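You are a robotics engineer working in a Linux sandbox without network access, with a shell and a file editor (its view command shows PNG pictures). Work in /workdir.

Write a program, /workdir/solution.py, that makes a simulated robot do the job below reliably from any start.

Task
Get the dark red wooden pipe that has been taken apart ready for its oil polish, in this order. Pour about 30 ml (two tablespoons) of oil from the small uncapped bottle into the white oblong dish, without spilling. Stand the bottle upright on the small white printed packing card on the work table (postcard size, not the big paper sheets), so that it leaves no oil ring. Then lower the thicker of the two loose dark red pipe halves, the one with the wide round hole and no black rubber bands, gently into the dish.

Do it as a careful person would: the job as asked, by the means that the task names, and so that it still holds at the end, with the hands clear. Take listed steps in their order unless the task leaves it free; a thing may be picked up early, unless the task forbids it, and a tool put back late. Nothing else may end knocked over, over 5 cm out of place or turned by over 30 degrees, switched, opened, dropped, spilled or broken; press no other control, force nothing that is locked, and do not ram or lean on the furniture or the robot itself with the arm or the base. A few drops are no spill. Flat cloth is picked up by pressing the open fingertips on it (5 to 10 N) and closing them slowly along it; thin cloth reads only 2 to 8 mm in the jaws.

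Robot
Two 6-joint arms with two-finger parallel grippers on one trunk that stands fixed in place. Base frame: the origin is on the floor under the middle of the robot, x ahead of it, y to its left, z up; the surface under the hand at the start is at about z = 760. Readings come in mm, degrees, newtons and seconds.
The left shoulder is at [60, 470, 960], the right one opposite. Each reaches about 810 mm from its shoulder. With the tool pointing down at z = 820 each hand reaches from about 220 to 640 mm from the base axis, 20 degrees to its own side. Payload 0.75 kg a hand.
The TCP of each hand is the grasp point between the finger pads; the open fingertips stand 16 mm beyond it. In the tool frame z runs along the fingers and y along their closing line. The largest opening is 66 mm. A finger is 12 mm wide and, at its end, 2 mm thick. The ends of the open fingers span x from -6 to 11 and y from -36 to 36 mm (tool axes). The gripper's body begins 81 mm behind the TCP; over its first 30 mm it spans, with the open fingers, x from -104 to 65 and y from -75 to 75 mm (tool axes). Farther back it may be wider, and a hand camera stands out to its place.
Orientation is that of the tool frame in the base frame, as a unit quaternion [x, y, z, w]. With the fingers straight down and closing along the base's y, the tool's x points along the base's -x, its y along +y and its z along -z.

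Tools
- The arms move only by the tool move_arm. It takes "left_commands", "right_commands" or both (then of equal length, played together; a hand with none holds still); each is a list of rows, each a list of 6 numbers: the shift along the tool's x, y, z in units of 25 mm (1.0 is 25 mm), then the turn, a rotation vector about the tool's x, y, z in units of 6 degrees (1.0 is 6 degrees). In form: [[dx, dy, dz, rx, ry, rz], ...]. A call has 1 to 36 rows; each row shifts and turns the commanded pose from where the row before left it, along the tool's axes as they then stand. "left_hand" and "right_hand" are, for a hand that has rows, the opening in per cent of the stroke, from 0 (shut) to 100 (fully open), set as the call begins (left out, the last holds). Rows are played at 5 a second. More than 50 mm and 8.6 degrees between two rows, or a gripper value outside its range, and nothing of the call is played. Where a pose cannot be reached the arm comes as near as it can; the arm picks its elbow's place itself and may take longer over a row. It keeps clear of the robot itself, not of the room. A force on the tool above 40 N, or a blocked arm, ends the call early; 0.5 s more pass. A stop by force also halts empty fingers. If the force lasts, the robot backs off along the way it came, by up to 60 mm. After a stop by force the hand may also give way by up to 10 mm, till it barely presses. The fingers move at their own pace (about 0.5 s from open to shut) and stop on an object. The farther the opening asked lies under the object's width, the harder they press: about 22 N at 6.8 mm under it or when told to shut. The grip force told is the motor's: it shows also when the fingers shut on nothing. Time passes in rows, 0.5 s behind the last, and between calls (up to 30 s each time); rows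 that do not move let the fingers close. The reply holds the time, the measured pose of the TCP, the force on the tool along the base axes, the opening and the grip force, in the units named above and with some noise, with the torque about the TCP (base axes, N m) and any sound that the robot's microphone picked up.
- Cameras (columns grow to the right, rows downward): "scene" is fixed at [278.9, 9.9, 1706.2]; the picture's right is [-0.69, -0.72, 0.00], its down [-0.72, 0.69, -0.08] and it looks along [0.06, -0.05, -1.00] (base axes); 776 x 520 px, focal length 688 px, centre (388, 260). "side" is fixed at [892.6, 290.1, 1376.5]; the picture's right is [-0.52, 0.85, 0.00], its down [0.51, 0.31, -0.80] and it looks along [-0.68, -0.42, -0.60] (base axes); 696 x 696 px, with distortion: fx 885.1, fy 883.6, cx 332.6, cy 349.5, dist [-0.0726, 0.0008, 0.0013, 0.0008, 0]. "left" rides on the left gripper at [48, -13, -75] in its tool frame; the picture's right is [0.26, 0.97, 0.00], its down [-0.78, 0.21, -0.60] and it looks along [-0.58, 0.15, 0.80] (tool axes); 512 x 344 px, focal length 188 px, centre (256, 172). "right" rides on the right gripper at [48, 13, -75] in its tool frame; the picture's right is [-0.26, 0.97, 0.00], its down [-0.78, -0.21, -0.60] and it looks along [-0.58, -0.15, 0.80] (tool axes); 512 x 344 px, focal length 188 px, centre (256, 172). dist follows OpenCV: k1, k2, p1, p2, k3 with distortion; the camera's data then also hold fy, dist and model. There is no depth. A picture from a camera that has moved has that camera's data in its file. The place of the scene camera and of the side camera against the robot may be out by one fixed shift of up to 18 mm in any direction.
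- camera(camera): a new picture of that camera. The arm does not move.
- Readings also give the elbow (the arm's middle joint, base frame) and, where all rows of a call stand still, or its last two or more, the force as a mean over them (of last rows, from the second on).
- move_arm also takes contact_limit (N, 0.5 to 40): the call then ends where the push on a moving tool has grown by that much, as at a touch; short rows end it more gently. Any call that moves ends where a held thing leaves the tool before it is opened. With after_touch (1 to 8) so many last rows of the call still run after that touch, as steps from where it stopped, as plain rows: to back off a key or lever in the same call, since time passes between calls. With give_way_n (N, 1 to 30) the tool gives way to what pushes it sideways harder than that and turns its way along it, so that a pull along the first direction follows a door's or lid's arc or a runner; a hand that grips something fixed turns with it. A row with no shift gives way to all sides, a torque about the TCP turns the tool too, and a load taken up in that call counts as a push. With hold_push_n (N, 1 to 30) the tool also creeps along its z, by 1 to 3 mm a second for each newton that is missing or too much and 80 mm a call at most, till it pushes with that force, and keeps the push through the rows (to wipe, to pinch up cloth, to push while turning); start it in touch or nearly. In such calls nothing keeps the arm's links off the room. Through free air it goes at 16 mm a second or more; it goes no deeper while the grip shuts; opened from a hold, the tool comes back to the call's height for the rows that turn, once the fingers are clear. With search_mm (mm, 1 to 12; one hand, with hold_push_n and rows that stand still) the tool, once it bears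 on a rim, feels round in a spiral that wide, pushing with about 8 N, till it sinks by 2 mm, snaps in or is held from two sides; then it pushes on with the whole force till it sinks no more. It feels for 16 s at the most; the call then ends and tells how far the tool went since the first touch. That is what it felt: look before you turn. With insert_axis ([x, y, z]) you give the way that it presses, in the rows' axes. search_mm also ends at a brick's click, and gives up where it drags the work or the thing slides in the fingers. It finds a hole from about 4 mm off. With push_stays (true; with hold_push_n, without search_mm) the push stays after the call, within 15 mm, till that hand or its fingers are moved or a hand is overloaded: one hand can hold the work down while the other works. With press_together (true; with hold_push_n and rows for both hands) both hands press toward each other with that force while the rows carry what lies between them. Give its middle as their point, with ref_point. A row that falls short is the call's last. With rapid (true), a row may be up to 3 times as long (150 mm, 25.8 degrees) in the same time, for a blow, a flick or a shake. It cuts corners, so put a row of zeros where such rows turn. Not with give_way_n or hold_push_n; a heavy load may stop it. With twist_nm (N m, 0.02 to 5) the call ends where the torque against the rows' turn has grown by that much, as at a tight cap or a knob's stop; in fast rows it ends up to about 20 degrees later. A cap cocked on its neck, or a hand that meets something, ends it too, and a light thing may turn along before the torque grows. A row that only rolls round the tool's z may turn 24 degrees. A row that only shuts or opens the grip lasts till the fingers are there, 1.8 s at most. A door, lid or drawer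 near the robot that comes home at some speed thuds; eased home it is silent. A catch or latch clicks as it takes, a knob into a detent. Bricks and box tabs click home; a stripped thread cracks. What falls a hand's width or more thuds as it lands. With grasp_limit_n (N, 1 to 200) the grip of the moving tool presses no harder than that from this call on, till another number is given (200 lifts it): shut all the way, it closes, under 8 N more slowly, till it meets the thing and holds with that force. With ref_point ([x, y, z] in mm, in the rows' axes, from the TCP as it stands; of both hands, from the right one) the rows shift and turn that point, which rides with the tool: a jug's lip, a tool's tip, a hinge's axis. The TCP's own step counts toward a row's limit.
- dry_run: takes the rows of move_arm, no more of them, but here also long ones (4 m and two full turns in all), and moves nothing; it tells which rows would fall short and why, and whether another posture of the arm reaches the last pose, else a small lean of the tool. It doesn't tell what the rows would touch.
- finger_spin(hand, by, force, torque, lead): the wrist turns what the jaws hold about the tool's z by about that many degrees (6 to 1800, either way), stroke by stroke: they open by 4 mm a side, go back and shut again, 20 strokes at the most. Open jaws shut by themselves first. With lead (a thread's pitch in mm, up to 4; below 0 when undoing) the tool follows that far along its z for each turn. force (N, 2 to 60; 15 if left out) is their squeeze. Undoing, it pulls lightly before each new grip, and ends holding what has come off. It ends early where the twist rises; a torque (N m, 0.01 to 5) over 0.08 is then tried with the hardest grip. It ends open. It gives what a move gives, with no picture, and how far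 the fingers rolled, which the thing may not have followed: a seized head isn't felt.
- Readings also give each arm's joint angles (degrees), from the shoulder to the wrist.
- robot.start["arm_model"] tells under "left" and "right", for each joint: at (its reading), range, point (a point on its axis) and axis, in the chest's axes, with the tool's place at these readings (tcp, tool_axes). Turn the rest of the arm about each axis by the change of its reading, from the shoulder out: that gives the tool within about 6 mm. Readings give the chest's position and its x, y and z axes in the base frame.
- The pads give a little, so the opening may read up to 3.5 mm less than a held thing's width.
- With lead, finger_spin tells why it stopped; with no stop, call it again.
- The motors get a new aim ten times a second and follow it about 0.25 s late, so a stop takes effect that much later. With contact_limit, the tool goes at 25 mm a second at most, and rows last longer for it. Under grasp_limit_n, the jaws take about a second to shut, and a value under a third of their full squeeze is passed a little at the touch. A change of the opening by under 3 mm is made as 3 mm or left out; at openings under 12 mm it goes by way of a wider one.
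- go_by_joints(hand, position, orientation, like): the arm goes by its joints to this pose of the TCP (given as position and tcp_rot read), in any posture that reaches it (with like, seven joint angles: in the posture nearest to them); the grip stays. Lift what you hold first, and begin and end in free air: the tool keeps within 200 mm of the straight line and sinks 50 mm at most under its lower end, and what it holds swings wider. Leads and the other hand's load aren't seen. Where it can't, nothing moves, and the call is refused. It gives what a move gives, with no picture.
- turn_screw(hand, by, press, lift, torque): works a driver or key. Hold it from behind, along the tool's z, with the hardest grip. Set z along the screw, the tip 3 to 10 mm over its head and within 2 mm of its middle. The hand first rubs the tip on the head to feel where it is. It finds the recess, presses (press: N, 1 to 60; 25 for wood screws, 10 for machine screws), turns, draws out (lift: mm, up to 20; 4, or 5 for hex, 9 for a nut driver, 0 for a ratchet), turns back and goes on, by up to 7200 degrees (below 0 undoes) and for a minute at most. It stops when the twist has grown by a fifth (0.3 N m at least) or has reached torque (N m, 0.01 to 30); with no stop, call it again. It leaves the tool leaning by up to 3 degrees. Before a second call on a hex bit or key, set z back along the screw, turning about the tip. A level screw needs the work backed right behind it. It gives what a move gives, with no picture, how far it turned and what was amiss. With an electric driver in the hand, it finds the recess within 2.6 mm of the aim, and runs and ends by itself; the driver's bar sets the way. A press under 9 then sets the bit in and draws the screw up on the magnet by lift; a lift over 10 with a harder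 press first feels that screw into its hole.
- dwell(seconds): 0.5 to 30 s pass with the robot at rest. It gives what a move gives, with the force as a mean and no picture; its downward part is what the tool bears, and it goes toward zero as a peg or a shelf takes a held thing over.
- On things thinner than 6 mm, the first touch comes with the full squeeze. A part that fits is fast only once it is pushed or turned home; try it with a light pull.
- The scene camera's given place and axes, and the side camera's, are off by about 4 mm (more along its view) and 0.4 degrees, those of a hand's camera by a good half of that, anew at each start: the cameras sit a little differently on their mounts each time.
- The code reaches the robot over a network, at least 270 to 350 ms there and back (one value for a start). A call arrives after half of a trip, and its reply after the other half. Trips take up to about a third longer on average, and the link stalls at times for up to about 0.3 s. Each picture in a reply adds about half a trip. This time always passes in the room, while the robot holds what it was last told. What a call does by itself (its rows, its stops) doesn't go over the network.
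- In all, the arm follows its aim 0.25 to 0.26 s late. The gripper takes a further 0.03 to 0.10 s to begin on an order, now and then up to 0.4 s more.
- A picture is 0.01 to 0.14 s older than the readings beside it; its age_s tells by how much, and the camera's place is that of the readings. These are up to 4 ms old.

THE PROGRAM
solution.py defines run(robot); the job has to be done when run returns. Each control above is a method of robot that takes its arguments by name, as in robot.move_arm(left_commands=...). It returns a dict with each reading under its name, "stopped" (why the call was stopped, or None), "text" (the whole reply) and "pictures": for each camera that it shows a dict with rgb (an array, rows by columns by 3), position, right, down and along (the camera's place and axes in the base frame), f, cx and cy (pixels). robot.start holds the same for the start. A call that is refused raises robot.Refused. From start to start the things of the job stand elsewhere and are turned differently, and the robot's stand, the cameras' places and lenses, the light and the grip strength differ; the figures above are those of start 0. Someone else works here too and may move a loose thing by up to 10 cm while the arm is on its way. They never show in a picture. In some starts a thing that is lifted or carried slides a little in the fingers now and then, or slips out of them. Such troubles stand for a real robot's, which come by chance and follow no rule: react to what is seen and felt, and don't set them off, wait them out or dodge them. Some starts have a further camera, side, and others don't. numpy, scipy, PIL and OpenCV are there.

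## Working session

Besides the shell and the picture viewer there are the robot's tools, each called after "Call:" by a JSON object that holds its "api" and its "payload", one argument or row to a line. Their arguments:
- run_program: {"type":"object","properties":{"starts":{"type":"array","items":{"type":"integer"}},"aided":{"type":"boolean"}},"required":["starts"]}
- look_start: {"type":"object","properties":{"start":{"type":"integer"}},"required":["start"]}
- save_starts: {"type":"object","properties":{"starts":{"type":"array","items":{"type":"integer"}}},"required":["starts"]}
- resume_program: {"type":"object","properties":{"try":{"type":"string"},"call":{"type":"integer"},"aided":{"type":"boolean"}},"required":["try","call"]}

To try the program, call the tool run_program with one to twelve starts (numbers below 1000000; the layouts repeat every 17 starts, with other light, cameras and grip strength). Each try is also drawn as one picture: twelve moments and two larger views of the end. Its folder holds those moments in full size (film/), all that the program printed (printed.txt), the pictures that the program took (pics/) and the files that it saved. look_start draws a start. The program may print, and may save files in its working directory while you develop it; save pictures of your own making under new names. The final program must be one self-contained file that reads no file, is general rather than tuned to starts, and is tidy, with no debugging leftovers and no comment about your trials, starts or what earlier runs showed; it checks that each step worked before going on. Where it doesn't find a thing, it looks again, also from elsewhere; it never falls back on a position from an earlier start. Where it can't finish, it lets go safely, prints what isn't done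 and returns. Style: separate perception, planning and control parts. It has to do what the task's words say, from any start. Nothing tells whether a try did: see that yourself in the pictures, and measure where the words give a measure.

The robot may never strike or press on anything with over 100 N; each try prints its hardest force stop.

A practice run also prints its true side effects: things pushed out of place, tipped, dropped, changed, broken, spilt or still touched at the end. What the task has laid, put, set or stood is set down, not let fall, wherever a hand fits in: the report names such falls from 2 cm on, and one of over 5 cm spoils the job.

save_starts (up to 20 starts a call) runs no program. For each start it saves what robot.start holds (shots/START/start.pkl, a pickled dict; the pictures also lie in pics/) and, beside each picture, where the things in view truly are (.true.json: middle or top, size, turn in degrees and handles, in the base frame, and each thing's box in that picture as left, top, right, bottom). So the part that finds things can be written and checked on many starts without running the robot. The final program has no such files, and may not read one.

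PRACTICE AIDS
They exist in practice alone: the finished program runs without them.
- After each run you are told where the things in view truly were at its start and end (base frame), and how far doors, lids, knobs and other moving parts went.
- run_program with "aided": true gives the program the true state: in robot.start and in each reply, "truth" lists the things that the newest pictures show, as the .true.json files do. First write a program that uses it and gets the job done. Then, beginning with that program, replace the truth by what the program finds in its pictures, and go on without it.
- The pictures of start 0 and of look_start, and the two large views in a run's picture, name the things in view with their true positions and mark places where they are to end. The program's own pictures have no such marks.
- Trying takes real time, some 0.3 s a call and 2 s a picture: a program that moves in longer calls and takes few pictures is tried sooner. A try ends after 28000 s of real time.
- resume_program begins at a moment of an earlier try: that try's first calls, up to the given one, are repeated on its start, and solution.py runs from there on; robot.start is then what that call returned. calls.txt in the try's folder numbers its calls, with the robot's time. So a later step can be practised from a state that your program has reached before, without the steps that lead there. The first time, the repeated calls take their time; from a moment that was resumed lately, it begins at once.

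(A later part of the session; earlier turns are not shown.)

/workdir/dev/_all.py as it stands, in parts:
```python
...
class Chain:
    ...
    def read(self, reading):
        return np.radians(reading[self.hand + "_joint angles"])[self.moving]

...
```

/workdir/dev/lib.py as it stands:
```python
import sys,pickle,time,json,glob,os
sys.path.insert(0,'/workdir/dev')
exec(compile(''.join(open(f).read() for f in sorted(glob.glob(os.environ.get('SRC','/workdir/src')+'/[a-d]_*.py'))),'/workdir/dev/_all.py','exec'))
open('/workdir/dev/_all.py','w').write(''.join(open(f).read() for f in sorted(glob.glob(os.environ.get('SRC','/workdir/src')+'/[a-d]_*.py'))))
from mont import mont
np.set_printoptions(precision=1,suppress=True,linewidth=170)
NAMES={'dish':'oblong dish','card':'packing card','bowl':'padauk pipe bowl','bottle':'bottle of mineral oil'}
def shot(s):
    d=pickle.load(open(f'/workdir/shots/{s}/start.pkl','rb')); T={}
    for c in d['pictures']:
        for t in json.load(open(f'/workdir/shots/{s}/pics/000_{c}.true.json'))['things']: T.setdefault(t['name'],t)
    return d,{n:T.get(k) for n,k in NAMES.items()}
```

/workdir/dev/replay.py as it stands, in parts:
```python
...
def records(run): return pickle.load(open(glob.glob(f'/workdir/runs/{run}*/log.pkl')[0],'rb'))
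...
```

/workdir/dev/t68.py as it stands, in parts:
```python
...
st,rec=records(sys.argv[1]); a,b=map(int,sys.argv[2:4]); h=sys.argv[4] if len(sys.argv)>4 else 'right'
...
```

```bash
cd /workdir && cat dev/t68.py; cat dev/t15.py; cat dev/tail.py
```

```text
from replay import *
st,rec=records(sys.argv[1]); a,b=map(int,sys.argv[2:4]); h=sys.argv[4] if len(sys.argv)>4 else 'right'
for i in range(a,b+1):
    m,k,r=rec[i-1]
    print(i,m,{x:(len(v) if isinstance(v,list) else v) for x,v in k.items()},r.get('t'),r.get(h+'_position'),r.get(h+'_grip_width'),r.get(h+'_grip_force'),r.get('stopped'),[l for l in r['text'].split('\n') if 'sound' in l or 'heard' in l or 'thud' in l], list(r.get('pictures',{})))
from replay import *
run=sys.argv[1]; want=list(map(int,sys.argv[2:]))
st,rec=records(run)
ims=[]
for n in want:
    m,k,r=rec[n-1]; ims.append(cv2.resize(np.ascontiguousarray(r['pictures'][k['camera']]['rgb'][:,:,::-1]),None,fx=2,fy=2,interpolation=cv2.INTER_CUBIC))
mont(ims,2,'/workdir/viz/a.png',900,want)


# ---- dev recorder
import pickle as _pk, time as _tm, traceback as _tb, sys as _sys
_run=run
class _Rec:
    def __init__(s,robot): s.r=robot; s.start=robot.start; s.Refused=robot.Refused; s.log=[]
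    def __getattr__(s,n):
        def f(**k):
            r=getattr(s.r,n)(**k); s.log.append((n,k,dict(r))); return r
        return f
def instrument(out):
    np.set_printoptions(precision=1,suppress=True,linewidth=200)
    def wrap(cls,name,fmt):
        old=getattr(cls,name)
        def new(s,*a,**k):
            t0=_tm.process_time(); r=old(s,*a,**k); txt=fmt(s,r,*a,**k)
            if txt: print(f'{name}: {txt}'+(f' [{_tm.process_time()-t0:.1f}s]' if _tm.process_time()-t0>1.5 else ''),file=out,flush=True)
            return r
        setattr(cls,name,new)
    def err(w,h,T):
        e=w.tool(h).to(T); return f"{h[0]} t={w.reading['t']} p={w.tool(h).p-[0,0,760]} lack={e[:3]} {np.linalg.norm(e[3:])/DEG:.1f}d q={np.degrees(w.joints(h)).round()} F={w.reading[h+'_contact_force']} w={w.opening(h)}"
    wrap(Arms,'follow',lambda s,r,h,way,p:f'{len(way)} '+err(s.world,h,s.chains[h].pose(way[-1])))
    wrap(Arms,'nudge',lambda s,r,h,T,*a:err(s.world,h,T)+(f" tilt={np.degrees(np.arccos(s.world.pose('bottle').R[2,2])):.1f}" if s.world.load(h)=='bottle' else ''))
    wrap(Arms,'grip',lambda s,r,h,o:f"{h} {o} w={s.world.opening(h)} g={s.world.reading[h+'_grip_force']}")
    def obs(s,r,p,names,**k):
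        if all(n in s.held for n in names): return ''
        return f"#{getattr(p,'n','')} {p.camera} "+' '.join(n+{True:'+',False:'X',None:'.'}[v]+(str(s.pose(n).p[:2]) if v else '') for n,v in r.items())+(f' off={np.degrees(s.joint_errors(p.camera))}' if p.camera in HANDS else '')+f' z={s.table:.1f}'
    wrap(World,'observe',obs)
    wrap(World,'follow',lambda s,r,p,n:f"#{getattr(p,'n','')} {n} {r} slide={s.x[s.slot[n+' in hand']][:3]} {np.degrees(s.x[s.slot[n+' in hand']][3:])}")
    wrap(World,'discover',lambda s,r,p,n,*a:f'{n} {p.camera} {r}')
    wrap(DishFloor,'oil',lambda s,r,*a:f'{r} tint='+' '.join(f"{np.nan_to_num(np.nanpercentile(np.append(s.tints(p)-s.dry.get(p.camera,0),0),[10,50,90]))*100}".replace(' ','_') for p in a[0]))
    wrap(Arms,'roll',lambda s,r,h,_,a:f"t={s.world.reading['t']} {a/DEG:.2f} -> 0 tilt={np.degrees(np.arccos(s.world.pose('bottle').R[2,2])):.1f}")
    wrap(Stream,'amounts',lambda s,r:f'{r}')
    wrap(Planner,'pour',lambda s,r,*a:r and f'{r[0].spot} side {r[0].side} pitch {r[0].pitch/DEG:.0f} h {r[0].height} view {r[1] and r[1].p}')
    wrap(Planner,'watch',lambda s,r,*a:f'{r[0]:.2f} side {a[2].side} pitch {a[2].pitch/DEG:.0f} h {a[2].height}')
    wrap(Planner,'bottle_grip',lambda s,r,*a:f'{r.hand} pitch {np.degrees(np.arcsin(-r.tool.R[2,2])):.0f} gap {s.approach_gap("bottle",r):.0f}')
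    wrap(Planner,'bowl_grip',lambda s,r,f:f'{r.hand} z {r.tool.R[:,2]*10} gap {s.approach_gap("bowl",r):.0f}')
    old=Job.picture
    def picture(s,c):
        p=old(s,c); p.n=len(s.robot.log); return p
    Job.picture=picture
def run(robot):
    r=_Rec(robot); out=open('dbg.txt','w'); instrument(out)
    try: _run(r)
    except Exception: _tb.print_exc(file=out); print(_tb.format_exc()[-600:])
    finally:
        _pk.dump((dict(robot.start),r.log),open('log.pkl','wb')); out.close()
```

```bash
cd /workdir/dev && cat > t70.py <<'EOF'
from replay import *
import glob,os
for p in sorted(glob.glob('/workdir/runs/*/printed.txt')):
    t=open(p).read()
    if 'bottle slipped out' not in t: continue
    run=p.split('/')[-2]
    try: st,rec=records(run)
    except Exception as e: print(run,'no log'); continue
    for i,(m,k,r) in enumerate(rec):
        if m=='move_arm' and r.get('stopped') and i>0:
            h='left' if 'left_commands' in k else 'right'
            prev=[x for x in rec[:i] if h+'_position' in x[2]][-1][2]
            print(run,i+1,h,len(k[h+'_commands']),r['stopped'][:90],'| z',prev[h+'_position'][2],'->',r[h+'_position'][2],'w',prev[h+'_grip_width'],'->',r[h+'_grip_width'],'| upright' if 'nowhere' not in t else '| lost')
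EOF
python3 t70.py; cat ../runs/034_start394/printed.txt; python3 t68.py 034_start394 28 44
```

```text
009_start1 29 right 6 stopped in row 6 (right hand): the held thing left the tool; the commanded pose is now the | z 815.8 -> 878.2 w 43.0 -> 18.5 | upright
010_start2 146 right 27 stopped in row 4 (right hand): the held thing left the tool; the commanded pose is now the | z 936.8 -> 945.0 w 39.8 -> 0.0 | lost
016_start213 48 right 6 stopped in row 6 (right hand): the held thing left the tool; the commanded pose is now the | z 862.1 -> 889.3 w 42.2 -> 17.5 | upright
016_start214 61 right 21 stopped in row 11 (right hand): the held thing left the tool; the commanded pose is now th | z 851.4 -> 887.5 w 43.6 -> 0.0 | upright
018_start248 52 right 6 stopped in row 6 (right hand): the held thing left the tool; the commanded pose is now the | z 803.3 -> 864.6 w 43.5 -> 17.7 | upright
018_start248 208 left 7 stopped in row 4 (left hand): the force on the tool passed its limit at 40 N (the readings | z 786.0 -> 797.0 w 25.5 -> 25.5 | upright
030_start365 33 right 8 stopped in row 8 (right hand): the held thing left the tool; the commanded pose is now the | z 806.9 -> 867.1 w 42.3 -> 17.1 | upright
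032_start378 175 right 8 stopped in row 8 (right hand): the held thing left the tool; the commanded pose is now the | z 811.4 -> 864.9 w 43.8 -> 0.0 | lost
034_start394 32 right 8 stopped in row 8 (right hand): the held thing left the tool; the commanded pose is now the | z 816.0 -> 866.0 w 43.8 -> 32.0 | lost
Trying again, as the bottle slipped out of the fingers.
Stopped, as the bottle is nowhere to be seen standing on the table. Not done: pour the oil; stand the bottle on the card; lower the pipe bowl into the dish.
28 camera {'camera': 'right'} None None None None None [] ['right']
29 move_arm {'right_commands': 2} 58.7 [378.7, -131.0, 816.1] 66.0 0.0 None [] []
30 move_arm {'right_commands': 5, 'right_hand': 48.484848484848484} 60.7 [379.0, -130.6, 816.0] 43.8 23.2 None [] []
31 camera {'camera': 'right'} None None None None None [] ['right']
32 move_arm {'right_commands': 8} 64.7 [380.4, -130.3, 866.0] 32.0 0.0 stopped in row 8 (right hand): the held thing left the tool; the commanded pose is now the measured one [] []
33 move_arm {'right_commands': 5, 'right_hand': 71.21212121212122} 66.7 [380.1, -130.6, 865.5] 47.1 0.1 None [] []
34 move_arm {'right_commands': 13} 70.2 [320.6, -193.6, 933.9] 47.1 0.1 None [] []
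35 move_arm {'right_commands': 19} 75.1 [347.0, -403.3, 1053.6] 47.1 0.1 None [] []
36 camera {'camera': 'scene'} None None None None None [] ['scene']
37 camera {'camera': 'scene'} None None None None None [] ['scene']
38 move_arm {'left_commands': 10} 79.7 [347.1, -403.4, 1054.9] 47.1 0.0 None [] []
39 camera {'camera': 'left'} None None None None None [] ['left']
40 move_arm {'left_commands': 8} 82.7 [347.5, -403.6, 1055.9] 47.1 0.0 None [] []
41 camera {'camera': 'left'} None None None None None [] ['left']
42 move_arm {'left_commands': 6} 85.3 [347.6, -403.7, 1056.4] 47.1 0.1 None [] []
43 camera {'camera': 'left'} None None None None None [] ['left']
44 move_arm {'left_commands': 6} 88.0 [347.3, -403.7, 1056.8] 47.1 0.0 None [] []
```

View /workdir/start0/pics/000_side.png

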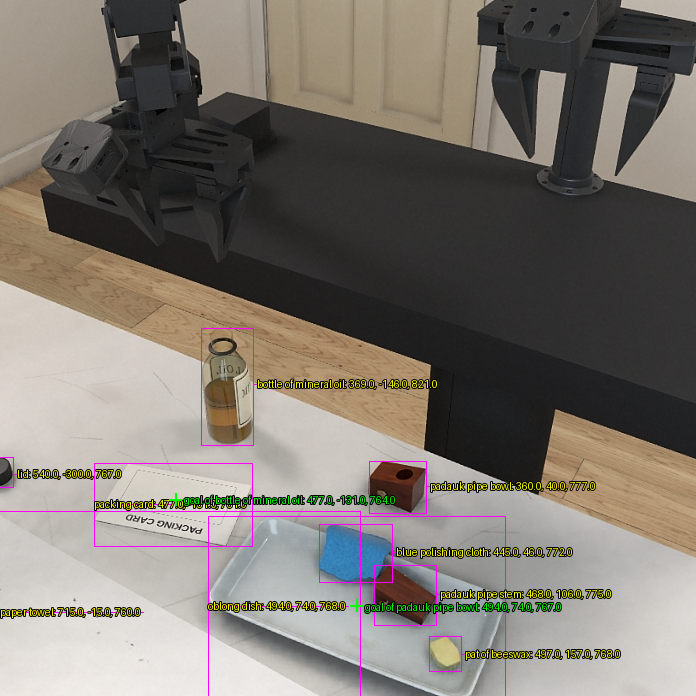

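```bash
cd /workdir && sed -n 1,470p src/b_perception.py
```

```text
# ======================================================================================
# Perception
# ======================================================================================

# An edge is seen in a colour channel, as a step down towards its outer side or as a line of some
# width; "full" is the contrast that counts as certain, "slack" how far the edge may lie from its
# place in the shape. Each part of a shape is checked by itself.
Look = namedtuple("Look", "channel sign width full slack")
Edge = namedtuple("Edge", "points along outward look part")

RIM_LINE = Look("light", 1, 2.4, 0.03, 0.9)
CARD_STEP = Look("light", 1, 0, 0.02, 0.7)
WOOD_STEP = Look("green", -1, 0, 0.25, 0.7)
RING_LINE = Look("red", -1, RING_THICKNESS, 0.25, 0.7)
RING_STEP = Look("red", -1, 0, 0.35, 0.7)
OIL_STEP = Look("yellowness", 1, 0, 0.25, 1.0)
WALL_STEP = Look("blue", -1, 0, 0.3, 1.4)


def straight_edge(a, b, outward, look, part, spacing):
    count = max(2, int(np.linalg.norm(b - a) / spacing))
    points = a + np.outer((np.arange(count) + 0.5) / count, b - a)
    return Edge(points, np.tile(unit(b - a), (count, 1)), np.tile(unit(outward), (count, 1)), look, part)


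def round_edge(centre, radius, angles, look, part):
    outward = np.column_stack([np.cos(angles), np.sin(angles), 0 * angles])
    return Edge(centre + radius * outward, np.cross(UP, outward), outward, look, part)


def rectangle_edges(eye, half, corner, z, look):
    """The sides of a flat thing, unless the eye looks at it too flatly."""
    edges = []
    for k in range(4 if unit(eye)[2] > 0.35 else 0):
        out, run = half[k % 2], half[1 - k % 2] - corner
        side = Pose(UP * z, yawed(k * np.pi / 2))
        edges.append(straight_edge(*side.apply([[out, -run, 0], [out, run, 0]]), side.R[:, 0], look, k, 5))
    return edges


def dish_edges(eye):
    edges = rectangle_edges(eye, DISH_RIM_HALF, 13, DISH_RIM_Z, RIM_LINE)
    for edge in edges:
        bulge = 1.2 * (1 - np.linspace(-1, 1, len(edge.points)) ** 2)
        edge.points[:] += bulge[:, None] * edge.outward
    return edges


def card_edges(eye):
    return rectangle_edges(eye, CARD_HALF, 1, CARD_Z, CARD_STEP)


def bowl_top(x):
    return (BOWL_TALL + BOWL_LOW) / 2 - (BOWL_TALL - BOWL_LOW) * x / (2 * BOWL_HALF[0])


BOWL_CORNERS = np.array([[sx * BOWL_HALF[0], sy * BOWL_HALF[1], top * bowl_top(sx * BOWL_HALF[0])]
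                         for sx in (-1, 1) for sy in (-1, 1) for top in (0, 1)])
BOWL_FACES = [(0, 1, 3, 2), (4, 6, 7, 5), (0, 4, 5, 1), (2, 3, 7, 6), (0, 2, 6, 4), (1, 5, 7, 3)]
BOWL_NORMALS = [unit(np.cross(BOWL_CORNERS[b] - BOWL_CORNERS[a], BOWL_CORNERS[c] - BOWL_CORNERS[b]))
                for a, b, c, _ in BOWL_FACES]


def bowl_edges(eye):
    """The wedge's outline as seen from the eye, and the rim of its hole."""
    facing = [normal @ unit(eye - BOWL_CORNERS[face[0]]) for face, normal in zip(BOWL_FACES, BOWL_NORMALS)]
    edges = []
    for i, j in itertools.combinations(range(6), 2):
        ends = sorted(set(BOWL_FACES[i]) & set(BOWL_FACES[j]))
        if len(ends) == 2 and facing[i] * facing[j] < 0:
            edges.append(straight_edge(*BOWL_CORNERS[ends], BOWL_NORMALS[i] + BOWL_NORMALS[j], WOOD_STEP, "outline", 3))
    if facing[-1] > 0.4:
        hole = round_edge([HOLE_X, 0, 0], HOLE_RADIUS, np.arange(14) * np.pi / 7, WOOD_STEP, "hole")
        hole.points[:, 2] = bowl_top(hole.points[:, 0])
        edges.append(hole)
    return edges


def ring_edge(eye):
    """The black ring on the bottle's neck: a line from afar, its outline from near by or edge on."""
    ring = round_edge(UP * RING_Z, RING_RADIUS, np.arange(28) * np.pi / 14, RING_LINE, "ring")
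    offset = eye - UP * RING_Z
    if np.linalg.norm(offset) > 220 and abs(unit(offset)[2]) > 0.27:
        return ring
    sight = unit(eye - ring.points)
    outward = np.copysign(1, offset[2]) * unit(np.cross(ring.along, sight))
    return Edge(ring.points + RING_THICKNESS / 2 * outward, np.cross(sight, outward), outward, RING_STEP, "ring")


def bottle_edges(eye):
    """The ring and, from the side, the wall and the oil's foot."""
    edges, distance = [ring_edge(eye)], np.hypot(*eye[:2])
    if distance > max(1.5 * BOTTLE_RADIUS, 0.8 * eye[2]):
        half = np.arccos(WALL_RADIUS / distance)
        foot = round_edge(UP * OIL_BOTTOM_Z, OIL_RADIUS, bearing(eye) + np.linspace(-0.8, 0.8, 12) * half, OIL_STEP, "foot")
        edges.append(foot._replace(outward=unit(foot.outward - UP)))
        for angle in (bearing(eye) - half, bearing(eye) + half):
            out = yawed(angle)[:, 0]
            edges.append(straight_edge(WALL_RADIUS * out + 6 * UP, WALL_RADIUS * out + 58 * UP, out, WALL_STEP, "wall", 4))
    return edges


BOTTLE_CORNERS = np.vstack([round_edge(UP * z, radius, np.arange(12) * np.pi / 6, None, None).points for radius, z in (
    (BOTTLE_RADIUS, 0), (BOTTLE_RADIUS, SHOULDER_Z / 2), (BOTTLE_RADIUS, SHOULDER_Z), (RING_RADIUS, BOTTLE_HEIGHT))])
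DISH_BLOCK = block((-DISH_HALF[0], DISH_HALF[0]), (-DISH_HALF[1], DISH_HALF[1]), (0, DISH_CONTENTS_Z))
SHAPES = {"bottle": bottle_edges, "bowl": bowl_edges, "dish": dish_edges, "card": card_edges}
HULLS = {"bowl": BOWL_CORNERS, "bottle": BOTTLE_CORNERS}
TELLING = {"bowl": "outline", "bottle": "ring"}     # the part that shows how a held thing lies in the hand
MARKS = {"bowl": "hole", "bottle": "ring"}          # the part that tells a thing from others like it
CONVINCING = {"bottle": 0.4, "bowl": 0.5, "dish": 0.72, "card": 0.88}     # share of a newly found thing's edges
FLAT = ("dish", "card")    # their far edges fade when seen at a slant


class Picture:
    """One picture with its lens, the camera's place as told, and its white-balanced colour channels."""

    def __init__(self, camera, data):
        self.camera = camera
        self.told = Pose(np.array(data["position"], float), Rotation.from_matrix(
            np.column_stack([data["right"], data["down"], data["along"]])).as_matrix())
        self.focal = np.array([data["f"], data.get("fy", data["f"])], float)
        self.centre = np.array([data["cx"], data["cy"]], float) - 0.5
        self.distortion = data.get("dist")
        rgb = data["rgb"].astype(np.float32)
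        grey = rgb.mean(2)
        pale = grey >= np.percentile(grey, 60)
        cast = np.median((rgb[pale] + 1) / (grey[pale, None] + 1), axis=0)
        red, green, blue = np.moveaxis(np.log(rgb / cast + 12), 2, 0)
        self.shape = grey.shape
        self.channels = {"light": np.log(grey + 12), "red": red, "green": green, "blue": blue,
                         "redness": red - green, "yellowness": (red + green) / 2 - blue, "peak": rgb.max(2)}

    def project(self, eye, points):
        local = (np.asarray(points, float) - eye.p) @ eye.R
        x, y = np.moveaxis(local[..., :2] / np.maximum(local[..., 2:], 1e-2), -1, 0)
        if self.distortion is not None:
            k1, k2, p1, p2, k3 = self.distortion
            rr = np.minimum(x * x + y * y, 3.0)
            gain = 1 + rr * (k1 + rr * (k2 + rr * k3))
            x, y = (x * gain + 2 * p1 * x * y + p2 * (rr + 2 * x * x),
                    y * gain + p1 * (rr + 2 * y * y) + 2 * p2 * x * y)
        return np.stack([x, y], -1) * self.focal + self.centre

    def sample(self, image, pixels):
        """The values of a channel (or any image of this size) at the pixels; NaN outside."""
        image = self.channels[image] if isinstance(image, str) else image
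        grid = np.clip(pixels, -1e4, 1e4).reshape(len(pixels), -1, 2).astype(np.float32)
        values = cv2.remap(image, grid, None, cv2.INTER_LINEAR, borderMode=cv2.BORDER_CONSTANT, borderValue=np.nan)
        return values.reshape(pixels.shape[:-1])

    def shadow(self, eye, bodies):
        """The mask of the pixels that these convex bodies cover."""
        mask = np.zeros(self.shape, np.uint8)
        for corners in bodies:
            ahead = corners[(corners - eye.p) @ eye.R[:, 2] > 3]
            if len(ahead) > 2:
                hull = cv2.convexHull(np.clip(self.project(eye, ahead), -5000, 5000).astype(np.int32))
                cv2.fillConvexPoly(mask, hull, 1)
        return cv2.dilate(mask, np.ones((7, 7), np.uint8)).astype(np.float32)

    def edge_peaks(self, eye, edge, reach):
        """Looks across an edge: each point's normal and slack in pixels, and the peaks' strengths and places."""
        pixels = self.project(eye, edge.points)
        along = unit(self.project(eye, edge.points + edge.along) - pixels)
        normals = along[:, ::-1] * [1, -1]
        across = ((self.project(eye, edge.points + edge.outward) - pixels) * normals).sum(1)
        normals = normals * np.where(across < 0, -1, 1)[:, None]
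        scale = self.focal[0] / np.maximum((edge.points - eye.p) @ eye.R[:, 2], 20)
        offsets = np.arange(-2 * reach - 20, 2 * reach + 21) / 2
        grid = (pixels[:, None, None] + offsets[:, None, None] * normals[:, None, None]
                + np.array([-1.0, 0.0, 1.0])[:, None] * along[:, None, None])
        profile = edge.look.sign * self.sample(edge.look.channel, grid).mean(2)
        if edge.look.width:
            smooth = ndimage.gaussian_filter1d(profile, 1.2, axis=1, truncate=2.5)
            width = edge.look.width * (scale if edge.look is RING_LINE else np.abs(across))
            gap = np.clip(np.round(2 * width), 3, 16).astype(int)[:, None]
            index = np.arange(len(offsets))
            rises = [smooth - np.take_along_axis(smooth, np.clip(index + way * gap, 0, index[-1]), 1) for way in (-1, 1)]
            least = np.minimum(*rises)
            response = 0.7 * least + 0.15 * (rises[0] + rises[1]) * (least > 0)
        else:
            response = -4 * ndimage.gaussian_filter1d(profile, 1.8, axis=1, order=1, truncate=3)
        response = np.nan_to_num(response)
        before, here, after = response[:, 19:-21], response[:, 20:-20], response[:, 21:-19]
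        strength = np.clip(1.2 * here / edge.look.full - 0.2, 0, 1) * (here >= before) * (here > after)
        fine = np.clip(0.5 * (before - after) / np.minimum(before - 2 * here + after, -1e-9), -1, 1)
        return normals, np.maximum(1, edge.look.slack * scale), strength, offsets[20:-20] + fine / 2


# Finding a thing anywhere on the table. Each finder gives candidates (score, x, y, yaw), the best first.

Sighting = namedtuple("Sighting", "score x y yaw")
PLAN_STEP, PLAN_MIDDLE, PLAN_REACH = 2.0, np.array([450.0, 0.0, 0.0]), 440
PLAN_TICKS = np.arange(-PLAN_REACH, PLAN_REACH + 1, PLAN_STEP)
PLAN = np.stack(np.broadcast_arrays(PLAN_TICKS[None], PLAN_TICKS[:, None], 0.0), -1)
WORK_AREA = (np.abs(PLAN[..., 0]) < 230) & (np.abs(PLAN[..., 1]) < 370)


def plan_view(picture, eye, channel, z):
    """The table from above, as far as it lies at this height."""
    return picture.sample(channel, picture.project(eye, PLAN + PLAN_MIDDLE + UP * z))


def moved(image, x, y):
    """The image whose value at each place is the given one's at an offset in mm from there."""
    return np.roll(image, (-round(y / PLAN_STEP), -round(x / PLAN_STEP)), (0, 1))


def strip_mean(image, length, width, full):
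    values = np.clip(np.nan_to_num(image) / full, -1, 1)
    return cv2.blur(values, (round(length / PLAN_STEP) | 1, round(width / PLAN_STEP) | 1))


def dish_score(light):
    """How well a bright rim shows on all sides of each place."""
    def ridge(dx, dy, leeway):
        a, b = (np.nan_to_num(light - moved(light, way * dx, way * dy)) for way in (-1, 1))
        height = np.clip(np.minimum(a, b) + 0.15 * (a + b), 0, 0.06) * (np.minimum(a, b) > 0)
        return cv2.dilate(cv2.blur(height, (1 + 2 * dy, 1 + 2 * dx)), np.ones(leeway))

    ends, sides = strip_mean(ridge(4, 0, (1, 5)), 1, 64, 0.04), strip_mean(ridge(0, 4, (3, 1)), 80, 1, 0.04)
    x, y = DISH_RIM_HALF
    return sum(moved(ends, a * x, 0) + moved(sides, 48, a * (y + 1)) + moved(sides, -48, a * (y + 1)) for a in (-1, 1)) / 6


def card_score(light):
    """How well four edges of a paler card show round each place, with a line of print along one of them."""
    x, y = CARD_HALF
    ends = strip_mean(moved(light, -2, 0) - moved(light, 2, 0), 1, 68, CARD_STEP.full)
    sides = strip_mean(moved(light, 0, -2) - moved(light, 0, 2), 116, 1, CARD_STEP.full)
    edges = [a * moved(ends, a * x, 0) for a in (-1, 1)] + [a * moved(sides, 0, a * y) for a in (-1, 1)]
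    ink = strip_mean(np.maximum(np.minimum(moved(light, 0, 8), moved(light, 0, -8)) - light, 0), 24, 5, 0.15)
    line = np.minimum(ink, np.minimum(moved(ink, 24, 0), moved(ink, -24, 0)))
    first, second = moved(line, 0, 27), moved(line, 0, -27)
    clutter = strip_mean(np.abs(moved(light, 4, 4) - moved(light, -4, -4)), 90, 24, 0.4)
    return (np.mean(edges, 0) + np.min(edges, 0) + 2 * np.abs(first - second)) / 4 - clutter


def find_rectangle(picture, eye, z, others, score, least):
    light = np.where(picture.shadow(eye, others) > 0, np.nan, picture.channels["light"])
    light = cv2.GaussianBlur(plan_view(picture, eye, light, z), (3, 3), 0.5)
    middle, found = (len(light) - 1) / 2, []
    for degrees in np.arange(0, 180, 2.5):
        warp = cv2.getRotationMatrix2D((middle, middle), degrees, 1)
        scores = score(cv2.warpAffine(light, warp, light.shape, borderValue=np.nan))
        scores *= cv2.warpAffine(WORK_AREA.astype(np.uint8), warp, light.shape)
        best = np.unravel_index(scores.argmax(), scores.shape)
        found.append(Sighting(scores[best], *(yawed(degrees * DEG) @ PLAN[best] + PLAN_MIDDLE)[:2], degrees * DEG))
    return [sighting for sighting in sorted(found, reverse=True) if sighting.score > least]


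def edge_contrast(picture, eye, edge, spots):
    """For the edge laid at each of the spots, how clearly its points show."""
    def at(offset):
        pixels = picture.project(eye, spots[:, None] + edge.points + offset * edge.outward)
        return edge.look.sign * picture.sample(edge.look.channel, pixels)

    contrast = at(0) - np.maximum(at(-3.5), at(3.5)) if edge.look.width else at(-1.8) - at(1.8)
    return np.clip(np.nan_to_num(contrast) / (1.5 * edge.look.full), 0, 1)


def find_by_edges(picture, eye, table, name, likely, yaws, parts, least):
    """Tries the shape's parts at every place whose colour makes it likely."""
    labels, count = ndimage.label(likely & WORK_AREA)
    found = []
    for label in range(1, count + 1):
        spots, tries = PLAN[labels == label][:30000] + PLAN_MIDDLE + UP * table, []
        for yaw in yaws:
            frame, shown = Pose(spots.mean(0), yawed(yaw)), {part: [] for part in parts}
            for edge in SHAPES[name](frame.inverse().apply(eye.p)):
                if edge.part in parts:
                    turned = edge._replace(points=edge.points @ frame.R.T, outward=edge.outward @ frame.R.T)
                    shown[edge.part].append(edge_contrast(picture, eye, turned, spots))
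            if all(shown.values()):
                scores = np.prod([np.hstack(values).mean(1) for values in shown.values()], 0) ** (1 / len(parts))
                tries.append(Sighting(scores.max(), *spots[scores.argmax(), :2], yaw))
        found += [max(tries)] if tries and max(tries).score > least else []
    return sorted(found, reverse=True)


def find(name, picture, eye, table, others):
    """The sightings of the named thing; the others are convex bodies that are known to be something else."""
    if name == "dish":
        return find_rectangle(picture, eye, table + DISH_RIM_Z, others, dish_score, 0.58)
    if name == "card":
        return find_rectangle(picture, eye, table + CARD_Z, others, card_score, 0.48)
    redness, yellowness = (plan_view(picture, eye, channel, table + 28) for channel in ("redness", "yellowness"))
    if name == "bowl":
        wood = ((redness > 0.2) & (redness > 0.6 * yellowness)).astype(np.float32)
        likely = cv2.blur(wood, (13, 13)) > 0.5
        return find_by_edges(picture, eye, table, name, likely, np.arange(36) * 10 * DEG, ("outline", "hole"), 0.65)
    amber = ((yellowness > 0.45) & (redness < 0.6 * yellowness)).astype(np.float32)
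    return find_by_edges(picture, eye, table, name, cv2.blur(amber, (25, 25)) > 0.03, [0.0], ("ring",), 0.5)


def best_shift(strength, slopes, reach):
    """The whitened change of state that puts the most edge points on peaks, by an annealed random search."""
    random = np.random.default_rng(0)
    left, sizes, right = np.linalg.svd(slopes, full_matrices=False)
    spreads = sizes / np.sqrt(len(slopes))
    keep = spreads > 0.1
    if not keep.any():
        return np.zeros(slopes.shape[1])
    basis, spreads = (left * sizes)[:, keep], spreads[keep]
    tolerance = max(2.0, 0.5 * spreads[0])
    tries = np.vstack([0 * spreads, 1.2 * random.standard_normal((6000, keep.sum()))])
    for _ in range(7):
        steps = np.arange(-int(2 * tolerance), int(2 * tolerance) + 1) / (2 * tolerance)
        reward = ndimage.grey_dilation(strength, structure=-steps[None] ** 2, mode="constant")
        reward = np.pad(reward, ((0, 0), (1, 1))).astype(np.float32)
        index = np.clip(np.rint(2 * (tries @ basis.T + reach)).astype(int) + 1, 0, reward.shape[1] - 1)
        scores = reward[np.arange(len(slopes)), index].sum(1) - 0.5 * (tries ** 2).sum(1)
        best = tries[np.argsort(-scores)[:100]]
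        tolerance = max(1.5, 0.65 * tolerance)
        jitter = random.standard_normal((2500, keep.sum())) * np.minimum(0.5, 0.5 * tolerance / spreads)
        tries = np.vstack([best, np.repeat(best, 25, axis=0) + jitter])
    return best[0] @ right[keep]


def verdict(name, hits):
    """True: the thing is where it is thought to be. False: it is not. None: too little of it is in view."""
    shares = {part: np.mean(values) for part, values in hits.items() if len(values) >= 8}
    if name in FLAT:
        ways = [[shares[part] for part in shares if part % 2 == way] for way in (0, 1)]
        if all(way and max(way) > 0.5 for way in ways):
            return True
        missed = sum(len(hits[part]) for part in shares if shares[part] < 0.3)
        return False if missed >= 22 and any(way and max(way) < 0.3 for way in ways) else None
    count = sum(len(hits[part]) for part in shares)
    if count >= 14 and max(shares.values()) > 0.55:
        return True
    return False if count >= 22 else None


def held_share(name, hits):
    """How well a held thing fits. A bottle's ring may be lost against something dark, so its other parts count too."""
    shares = {part: sum(points) / max(len(points), 12) for part, points in hits.items()}
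    return max(shares.get(TELLING[name], 0), np.mean([shares.get(part, 0) for part in ("ring", "foot", "wall")]))


class World:
    """A Kalman filter over the things' places and the errors of the joints' readings and of the cameras."""

    JOINT_ERRORS = np.array([0.9, 1.4, 2.0, 2.8, 2.8, 2.4]) * DEG
    JOINT_PLAY = np.array([0.25, 0.15, 0.25, 0.7, 0.35, 0.7]) * DEG
    SLIDE = np.array([6.0, 1.0, 6.0, 2 * DEG, 7 * DEG, 2 * DEG])
    STRAIN = 3.5           # standard deviations

    def __init__(self, start, chains):
        self.chains = chains
        spreads = {"table": [2.0], "scene": [10.0] * 3 + [0.4 * DEG] * 3}
        for hand in HANDS:
            spreads[hand] = self.JOINT_ERRORS
            spreads[hand + " play"] = self.JOINT_PLAY
            spreads[hand + " mount"] = [2.0, 2.0, 3.5] + [0.25 * DEG] * 3
        for name in SHAPES:
            spreads[name] = [1.0] * 3
            spreads[name + " in hand"] = [1.0] * 6
        ends = np.cumsum([len(s) for s in spreads.values()])
        self.slot = {key: np.arange(end - len(s), end) for (key, s), end in zip(spreads.items(), ends)}
        self.x = np.zeros(ends[-1])
        self.cov = np.diag(np.concatenate(list(spreads.values())) ** 2)
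        self.floors = {}           # of each thing that is known to stand somewhere, its height over the table
        self.held = {}             # of each thing in a hand, that hand and the thing's pose in it when taken
        self.reading = start
        self.mounts = {hand: read_pose(start, hand).inverse() @ Picture(hand, start["pictures"][hand]).told
                       for hand in HANDS}
        for hand in HANDS:
            slopes = self._slopes(lambda x: self.tool(hand, x).p, self.x, [hand])
            self.cov = np.linalg.inv(np.linalg.inv(self.cov) + slopes.T @ slopes / 7.0 ** 2)

    @property
    def table(self):
        return TABLE_Z + self.x[self.slot["table"]][0]

    def knows(self, name):
        return name in self.floors or name in self.held

    def load(self, hand):
        return next((name for name, (holder, _) in self.held.items() if holder == hand), None)

    def opening(self, hand):
        return self.reading[hand + "_grip_width"]

    def joint_errors(self, hand, x=None):
        x = self.x if x is None else x
        return x[self.slot[hand]] + x[self.slot[hand + " play"]]

    def joints(self, hand):
        return self.chains[hand].read(self.reading) + self.joint_errors(hand)

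    def tool(self, hand, x=None, read=None):
        """Where the tool, or a pose that is read as riding on it, truly is."""
        chain = self.chains[hand]
        q = chain.read(self.reading)
        correction = chain.pose(q + self.joint_errors(hand, x)) @ chain.pose(q).inverse()
        return correction @ (read or read_pose(self.reading, hand))

    def eye(self, picture, x=None):
        """Where the camera truly was."""
        x, camera = self.x if x is None else x, picture.camera
        if camera not in HANDS:
            return picture.told @ small_move(x[self.slot[camera]])
        return self.tool(camera, x, picture.told) @ small_move(x[self.slot[camera + " mount"]])

    def in_hand(self, name, x=None):
        hand, taken = self.held[name]
        slide = (self.x if x is None else x)[self.slot[name + " in hand"]]
        return small_move(slide) @ taken

    def pose(self, name, x=None):
        """Where a thing is, or where it last stood if it has been lost."""
        x = self.x if x is None else x
        if name in self.held:
            return self.tool(self.held[name][0], x) @ self.in_hand(name, x)
        px, py, yaw = x[self.slot[name]]
        return Pose(np.array([px, py, TABLE_Z + x[self.slot["table"]][0] + self.floors.get(name, 0.0)]), yawed(yaw))

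    def within(self, name, base, half):
        """Whether a thing's middle lies in the rectangle of this half size round the middle of another."""
        return (np.abs(self.pose(base).inverse().apply(self.pose(name).p)[:2]) < half).all()

    def _reset(self, key, values, spreads):
        slot = self.slot[key]
        self.x[slot] = values
        self.cov[slot, :] = self.cov[:, slot] = 0
        self._loosen(key, spreads)

    def _loosen(self, key, spreads):
        self.cov[self.slot[key], self.slot[key]] += np.square(spreads)

    def stir(self, hand, kept):
        """After a move, only a share of what was known about the joints' play still holds."""
        slot = self.slot[hand + " play"]
        self.x[slot] *= kept
        self.cov[slot, :] *= kept
        self.cov[:, slot] *= kept
        self._loosen(hand + " play", np.sqrt(1 - kept ** 2) * self.JOINT_PLAY)
        self._loosen(hand, 0.02 * self.JOINT_ERRORS)

    def forget(self, name):
        self.held.pop(name, None)
        self.floors.pop(name, None)

    def place(self, name, x, y, yaw, floor, spread):
        self.forget(name)
        self.floors[name] = floor
        self._reset(name, [x, y, yaw], [spread, spread, 6 * DEG])

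    def take(self, name, hand, tool):
        taken = tool.inverse() @ self.pose(name)
        self.forget(name)
        self.held[name] = (hand, taken)
        self._reset(name + " in hand", 0, [1.5, 2.5, 1.5, DEG, DEG, 2 * DEG])

    def release(self, name, floor):
        pose = self.pose(name)
        self.place(name, *pose.p[:2], bearing(pose.R[:, 0]), floor, 4.0)

    def _slopes(self, function, x, keys):
        value = function(x)
        slopes = np.zeros((len(value), len(x)))
        for i in np.concatenate([self.slot[key] for key in keys]):
            step = np.zeros(len(x))
            step[i] = 1e-4
            slopes[:, i] = (function(x + step) - value) / 1e-4
        return slopes
```

```bash
cd /workdir && cat dev/drop.py; grep -h "^follow: #.* bottle " runs/03[0-4]_*/dbg.txt | awk '{print}' | python3 -c "
import sys,re
import numpy as np
for l in sys.stdin:
    v=[float(x) for x in re.findall(r'-?\d+\.\d*',l.split('slide=')[1])][:6]
    if np.linalg.norm(v[:3])>8: print(l.strip()[:120])
"; grep -h "^bottle_grip" runs/03[0-4]_*/dbg.txt | cut -c1-45 | sed 's/\[.*//' | sort | uniq -c
```

```text
_go=Job.go
def go(s,hand,tool):
    if s.world.load(hand)=='bowl' and 'drop' not in _done:
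        _done.add('drop'); share=_rng[0].choice([0.05,0.3,0.9]); q=s.world.joints(hand); goal=s.planner.route(hand,s.planner.reach(hand,tool))[0]
        s.arms.follow(hand,[q+share*(goal-q)],CAREFUL); print('DROP at',share)
        s.robot.move_arm(**{hand+'_commands':[[0.]*6]*3,hand+'_hand':50}); s.robot.move_arm(**{hand+'_commands':[[0.]*6]*3,hand+'_hand':0})
    _go(s,hand,tool)
Job.go=go
follow: #33 bottle True slide=[20.1  0.2 21. ] [-0.2 -8.4  0.6] [1.9s]
follow: #35 bottle True slide=[19.7  0.  20.2] [-0.2 -8.6  0.7]
follow: #37 bottle True slide=[22.4  0.5 20. ] [-0.2 -9.   1.1]
follow: #31 bottle True slide=[23.9 -0.3 20.1] [  0.4 -10.5  -1.1] [3.0s]
follow: #173 bottle True slide=[ 6.3  1.  -5.1] [ 0.7  1.9 -0. ] [2.8s]
follow: #210 bottle True slide=[17.5  0.   5.9] [ 1.5 -6.5 -0.7] [2.5s]
follow: #222 bottle True slide=[18.  -0.4  3.3] [ 1.8 -6.1 -1.4] [2.1s]
follow: #223 bottle True slide=[18.4 -0.7  0.7] [ 1.9 -5.5 -1.9] [2.2s]
follow: #225 bottle True slide=[ 18.7  -0.1 -15.7] [ 1.8 -2.  -1.8]
follow: #240 bottle True slide=[ 19.1  -0.4 -15.9] [ 2.4 -2.1 -1.8]
follow: #242 bottle True slide=[ 19.9  -0.5 -15. ] [ 1.  -4.   0.6]
follow: #144 bottle True slide=[6.4 0.2 7.5] [ 0.2 -8.9 -1.1]
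follow: #146 bottle True slide=[ 8.6 -0.6 10. ] [  0.3 -11.8  -1.6]
follow: #148 bottle True slide=[ 8.5 -0.6 10.1] [  0.3 -11.7  -1.6]
follow: #34 bottle True slide=[22.  -1.7 16.7] [ 0.5 -5.5 -1. ]
follow: #36 bottle True slide=[21.9 -1.7 16.6] [ 0.5 -5.6 -1.1]
follow: #38 bottle True slide=[22.  -1.8 16.6] [ 0.6 -5.6 -1.1]
follow: #131 bottle True slide=[ 1.5 -0.8  9.6] [-0.9 -2.9  1.5]
follow: #132 bottle True slide=[ 1.6 -0.7  9.5] [-0.9 -3.1  1.6]
follow: #134 bottle True slide=[ 1.6 -0.7  9.6] [-0.9 -3.1  1.5]
follow: #102 bottle True slide=[ 5.4 -2.5  5.4] [ 0.3 -7.2 -0.7]
follow: #33 bottle True slide=[23.9 -1.4 14.4] [ 0.5 -2.9 -1.2]
follow: #35 bottle True slide=[24.  -1.5 14.4] [ 0.5 -2.9 -1.2]
follow: #37 bottle True slide=[24.1 -1.5 14.4] [ 0.5 -2.9 -1.2]
follow: #65 bottle True slide=[14.9 -0.9 12.2] [ 0.1 -3.8 -0.7]
follow: #67 bottle True slide=[15.5 -0.8 11.5] [ 0.1 -3.5 -1. ]
follow: #69 bottle True slide=[15.6 -0.8 11.3] [ 0.1 -3.4 -1.1]
follow: #39 bottle True slide=[ 6.8 -1.6 11.5] [  0.3 -12.2  -0.3]
follow: #41 bottle True slide=[ 7.3 -1.4 11. ] [  0.2 -12.3  -0.1]
follow: #43 bottle True slide=[ 7.6 -1.4 10.7] [  0.1 -12.5  -0.2]
follow: #92 bottle True slide=[ 4.  -0.9  8.3] [-1.  -9.4  1.5]
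follow: #98 bottle True slide=[ 4.4 -0.9  8.1] [-0.9 -9.7  1.4]
follow: #99 bottle True slide=[ 4.6 -0.9  8.1] [-0.9 -9.9  1.3]
follow: #101 bottle True slide=[ 4.6 -1.   8.1] [-0.9 -9.8  1.3]
      1 bottle_grip: right pitch 30 gap 18
      3 bottle_grip: right pitch 30 gap 19
      1 bottle_grip: right pitch 30 gap 19 
      1 bottle_grip: right pitch 30 gap 20
      1 bottle_grip: right pitch 30 gap 20 
      1 bottle_grip: right pitch 30 gap 21
      2 bottle_grip: right pitch 30 gap 24
      3 bottle_grip: right pitch 30 gap 25
      1 bottle_grip: right pitch 30 gap 25 
      5 bottle_grip: right pitch 30 gap 26
      1 bottle_grip: right pitch 30 gap 27
      5 bottle_grip: right pitch 30 gap 28 
      1 bottle_grip: right pitch 30 gap 29
      3 bottle_grip: right pitch 30 gap 30
      1 bottle_grip: right pitch 30 gap 30 
     26 bottle_grip: right pitch 30 gap 31
      5 bottle_grip: right pitch 30 gap 31 
      1 bottle_grip: right pitch 30 gap 33
```

```bash
cd /workdir && sed -n 470,600p src/b_perception.py; cat dev/inject.py; cat dev/t67.py; ls dev/holds
```

```text
    def bodies(self, hand, q):
        """The arm at these joints, with its load, as convex bodies."""
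        tool = self.chains[hand].pose(q)
        load = [self.in_hand(name).apply(HULLS[name]) for name in [self.load(hand)] if name]
        return [tool.apply(body) for body in fingers(self.opening(hand)) + PALM + load] + self.chains[hand].limbs(q)

    def screens(self, camera, name, x=None):
        """The convex bodies that may hide the named thing from the camera."""
        bodies = [PLATFORM]
        if camera in HANDS:
            bodies = [self.tool(camera, x).apply(body) for body in fingers(self.opening(camera))]
            if name == self.load(camera):
                return bodies
        for hand in set(HANDS) - {camera}:
            bodies += [self.tool(hand, x).apply(body) for body in fingers(self.opening(hand)) + PALM]
            bodies += self.chains[hand].limbs(self.joints(hand))
        if name != "bottle":
            bodies += [self.pose(other, x).apply(HULLS[other]) for other in HULLS if other != name and self.knows(other)]
        return bodies

    def _survey(self, picture, names, x, reach, root):
        """The visible edge points of the things at state x, the peaks near them, and their slopes."""
        eye, found = self.eye(picture, x), []
        for name in names:
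            pose, hidden = self.pose(name, x), picture.shadow(eye, self.screens(picture.camera, name, x))
            for edge in SHAPES[name](pose.inverse().apply(eye.p)):
                visible = picture.sample(hidden, picture.project(eye, pose.apply(edge.points))) < 0.5
                if visible.any():
                    found.append((name, edge._replace(points=edge.points[visible], along=edge.along[visible],
                                                      outward=edge.outward[visible])))
        if not found:
            return None

        def pixels_at(state):
            poses, camera = {name: self.pose(name, state) for name in names}, self.eye(picture, state)
            return picture.project(camera, np.vstack([poses[name].apply(edge.points) for name, edge in found])).ravel()

        owners = {"table", picture.camera, *names, *(self.held[name][0] for name in names if name in self.held)}
        keys = [key for key in self.slot if key.split()[0] in owners]
        slopes = (self._slopes(pixels_at, x, keys) @ root).reshape(-1, 2, len(x))
        if reach is None:
            reach = int(np.clip(3 * np.percentile(np.linalg.norm(slopes, axis=2), 90), 5, 60))
        peaks = []
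        for name, edge in found:
            pose = self.pose(name, x)
            peaks.append(picture.edge_peaks(eye, edge._replace(
                points=pose.apply(edge.points), along=edge.along @ pose.R.T, outward=edge.outward @ pose.R.T), reach))
        normals, noise, strength, places = (np.concatenate(column) for column in zip(*peaks))
        parts = [(name, edge.part) for name, edge in found for _ in edge.points]
        return np.einsum("ij,ijk->ik", normals, slopes), noise, strength, places, parts, reach

    def _fit(self, picture, names, search):
        """The state that fits the picture best, its covariance, and for each thing the edge points it explains."""
        root = np.linalg.cholesky(self.cov)
        z, hits = np.zeros(len(self.x)), {name: {} for name in names}
        for reach in ([None, 6, 4, 3] if search else [5, 4, 3]):
            survey = self._survey(picture, names, self.x + root @ z, reach, root)
            if survey is None:
                return self.x, self.cov, hits
            slopes, noise, strength, places, parts, used = survey
            if reach is None:
                z = best_shift(strength, slopes, used)
                continue
            slopes, places = slopes / noise[:, None], places / noise[:, None]
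            rows, change = np.arange(len(slopes)), np.zeros(len(z))
            for _ in range(4):
                misses = places - (slopes @ change)[:, None]
                nearest = (strength / (1 + (misses / (0.3 * reach)) ** 2)).argmax(1)
                miss = misses[rows, nearest]
                weights = strength[rows, nearest] / (1 + (miss / (0.4 * reach)) ** 2) ** 2
                information = slopes.T @ (slopes * weights[:, None]) + np.eye(len(z))
                change += np.linalg.solve(information, slopes.T @ (weights * miss) - z - change)
            z = z + change
        for (name, part), hit in zip(parts, (strength[rows, nearest] > 0.25) & (np.abs(miss) < 1.3)):
            hits[name].setdefault(part, []).append(hit)
        cov = root @ np.linalg.inv(information) @ root.T
        return self.x + root @ z, (cov + cov.T) / 2, hits

    def observe(self, picture, names, learn=True):
        """Gives the verdict on each of the named things, and takes the picture in.

        If it is only to check and not to learn, a fit that strains what is known proves nothing.
        """
        verdicts = {}
        while names:
            x, cov, hits = self._fit(picture, names, True)
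            verdicts.update({name: verdict(name, hits[name]) for name in names})
            if all(verdicts[name] is not False for name in names):
                if learn and any(verdicts[name] for name in names):
                    self.x, self.cov = x, cov
                elif (x - self.x) @ np.linalg.solve(self.cov, x - self.x) > self.STRAIN ** 2:
                    verdicts.update(dict.fromkeys(names))
                break
            names = [name for name in names if verdicts[name] is not False]
        for name in set(verdicts) & set(FLAT):
            if unit(self.eye(picture).p - self.pose(name).p)[2] < 0.65:
                verdicts[name] = verdicts[name] or None
        return verdicts

    def follow(self, picture, name):
        """Looks for a held thing where it was in the hand, then where it may have slid to, which needs a clearer fit."""
        key, x, cov, fits = name + " in hand", self.x, self.cov, []
        down = -self.in_hand(name).R[:, 2]
        for looseness, drop in ((0, 0), (1, 0), (1, 14), (1, 28), (2, 7)):
            self.x, self.cov = x.copy(), cov.copy()
            self.x[self.slot[key][:3]] += drop * down
            self._loosen(key, looseness * self.SLIDE)
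            state, spread, hits = self._fit(picture, [name], True)
            share = held_share(name, hits[name])
            if share > (0.6 if np.linalg.norm((state - x)[self.slot[key][:3]]) < 12 else 0.8):
                fits.append((share - 0.1 * looseness, state, spread))
            if share > 0.8:
                break
        _, self.x, self.cov = max(fits, key=lambda fit: fit[0], default=(0, x, cov))
        return bool(fits)

    def slid(self, name):
        """How far a held thing has moved in the fingers, with its turn counted at a lever of 40 mm."""
        slide = self.x[self.slot[name + " in hand"]]
        return np.linalg.norm(slide[:3]) + 40 * np.linalg.norm(slide[3:])

    def discover(self, picture, name):
        """Searches the whole picture for a thing, a flat one also round its last place, and places it if its edges fit."""
        others = self.screens(picture.camera, name) + [self.pose("dish").apply(DISH_BLOCK) for _ in {"dish"} & set(self.floors)]
        last, fits = Sighting(0, *self.x[self.slot[name]]), []
        for sighting in find(name, picture, self.eye(picture), self.table, others)[:3] + [last] * (name in FLAT):
            flip = name in FLAT and np.cos(sighting.yaw - last.yaw) < 0
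            self.place(name, sighting.x, sighting.y, sighting.yaw + np.pi * flip, 0.0, 40.0)
            x, cov, hits = self._fit(picture, [name], name in FLAT)
            share = verdict(name, hits[name]) and np.mean(np.concatenate(list(hits[name].values())))


# ---- dev: false beliefs
_done=set(); _rng=[None]
def _shove(job,name,key):
    if key in _done: return
    _done.add(key); w=job.world
    if _rng[0] is None: _rng[0]=np.random.default_rng(int(job.robot.start['pictures']['scene']['rgb'].astype(np.int64).sum()))
    r=_rng[0]
    for _ in range(200):
        d=r.choice([16,25,40,60,95]); a=r.uniform(0,2*np.pi); s=np.array([d*np.cos(a),d*np.sin(a),0]); p=w.pose(name).p+s
        far=all(np.linalg.norm(p[:2]-w.pose(o).p[:2])>{'dish':135,'card':110}.get(o if o=='dish' else name,75) for o in w.floors if o!=name and not {o,name}=={'card','bottle'})
        if far and 250<p[0]<500: break
    else: s=np.array([-16.,0,0])
    s[2]=r.uniform(-15,15)*DEG
    w.x[w.slot[name]]+=s; print('SHOVE',key,s[:2].round(),round(s[2]/DEG))
_pick=Job.pick
def pick(s,name,grip):
    if name not in _done:
        _shove(s,name,name); grip=s.planner.bottle_grip(s.floor) if name=='bottle' else s.planner.bowl_grip(s.floor)
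    _pick(s,name,grip)
    if name=='bowl': _shove(s,'dish','dish2')
Job.pick=pick
_gauge=Job.gauge
def gauge(s,c):
    r=_gauge(s,c)
    if not s.tipped: _shove(s,'dish','dish1')
    return r
Job.gauge=gauge
_sb=Job.stand_bottle
def sb(s): _shove(s,'card','card'); _sb(s)
Job.stand_bottle=sb
"""new follow against recorded"""
from t65 import *
import lib
L=[]; old_share=held_share
def spy(name,hits): L.append({k:(int(np.sum(v)),len(v)) for k,v in hits.items()}); return old_share(name,hits)
World.follow.__globals__['held_share']=spy
for path in sys.argv[1:]:
    for w,d,p in worlds(path):
        name=d['name']; key=name+' in hand'; x=w.x.copy(); L.clear()
        r=w.follow(p,name); m=lambda s:np.linalg.norm(s[:3])+40*np.linalg.norm(s[3:])
        new=m((w.x-x)[w.slot[key]]); old=m(d['after']-x[w.slot[key]]); diff=m(w.x[w.slot[key]]-d['after'])
        print(os.path.basename(path)[:-4],d['n'],name,'old',bool(d['seen']),round(old,1),'new',r,round(new,1),'DIFF' if (r!=bool(d['seen']) or diff>2) else '', 'BIG' if new>9 else '','MULTI' if len(L)>1 else '',' | '.join(' '.join(f'{k[0]}{a}/{b}' for k,(a,b) in h.items()) for h in L),flush=True)
017_start221.pkl
017_start222.pkl
017_start223.pkl
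017_start226.pkl
017_start228.pkl
017_start230.pkl
017_start231.pkl
017_start232.pkl
017_start234.pkl
017_start235.pkl
017_start236.pkl
017_start237.pkl
018_start238.pkl
018_start241.pkl
018_start242.pkl
018_start244.pkl
018_start246.pkl
018_start247.pkl
018_start248.pkl
018_start249.pkl
018_start250.pkl
018_start251.pkl
018_start254.pkl
018_start256.pkl
024_start241.pkl
024_start262.pkl
024_start266.pkl
024_start270.pkl
027_start307.pkl
027_start308.pkl
027_start314.pkl
027_start321.pkl
029_start326.pkl
029_start333.pkl
029_start335.pkl
029_start341.pkl
029_start344.pkl
029_start348.pkl
030_start357.pkl
030_start358.pkl
030_start359.pkl
030_start360.pkl
030_start361.pkl
030_start362.pkl
030_start363.pkl
030_start364.pkl
030_start365.pkl
030_start366.pkl
030_start367.pkl
030_start368.pkl
031_start368.pkl
031_start371.pkl
031_start378.pkl
031_start380.pkl
032_start368.pkl
032_start378.pkl
```

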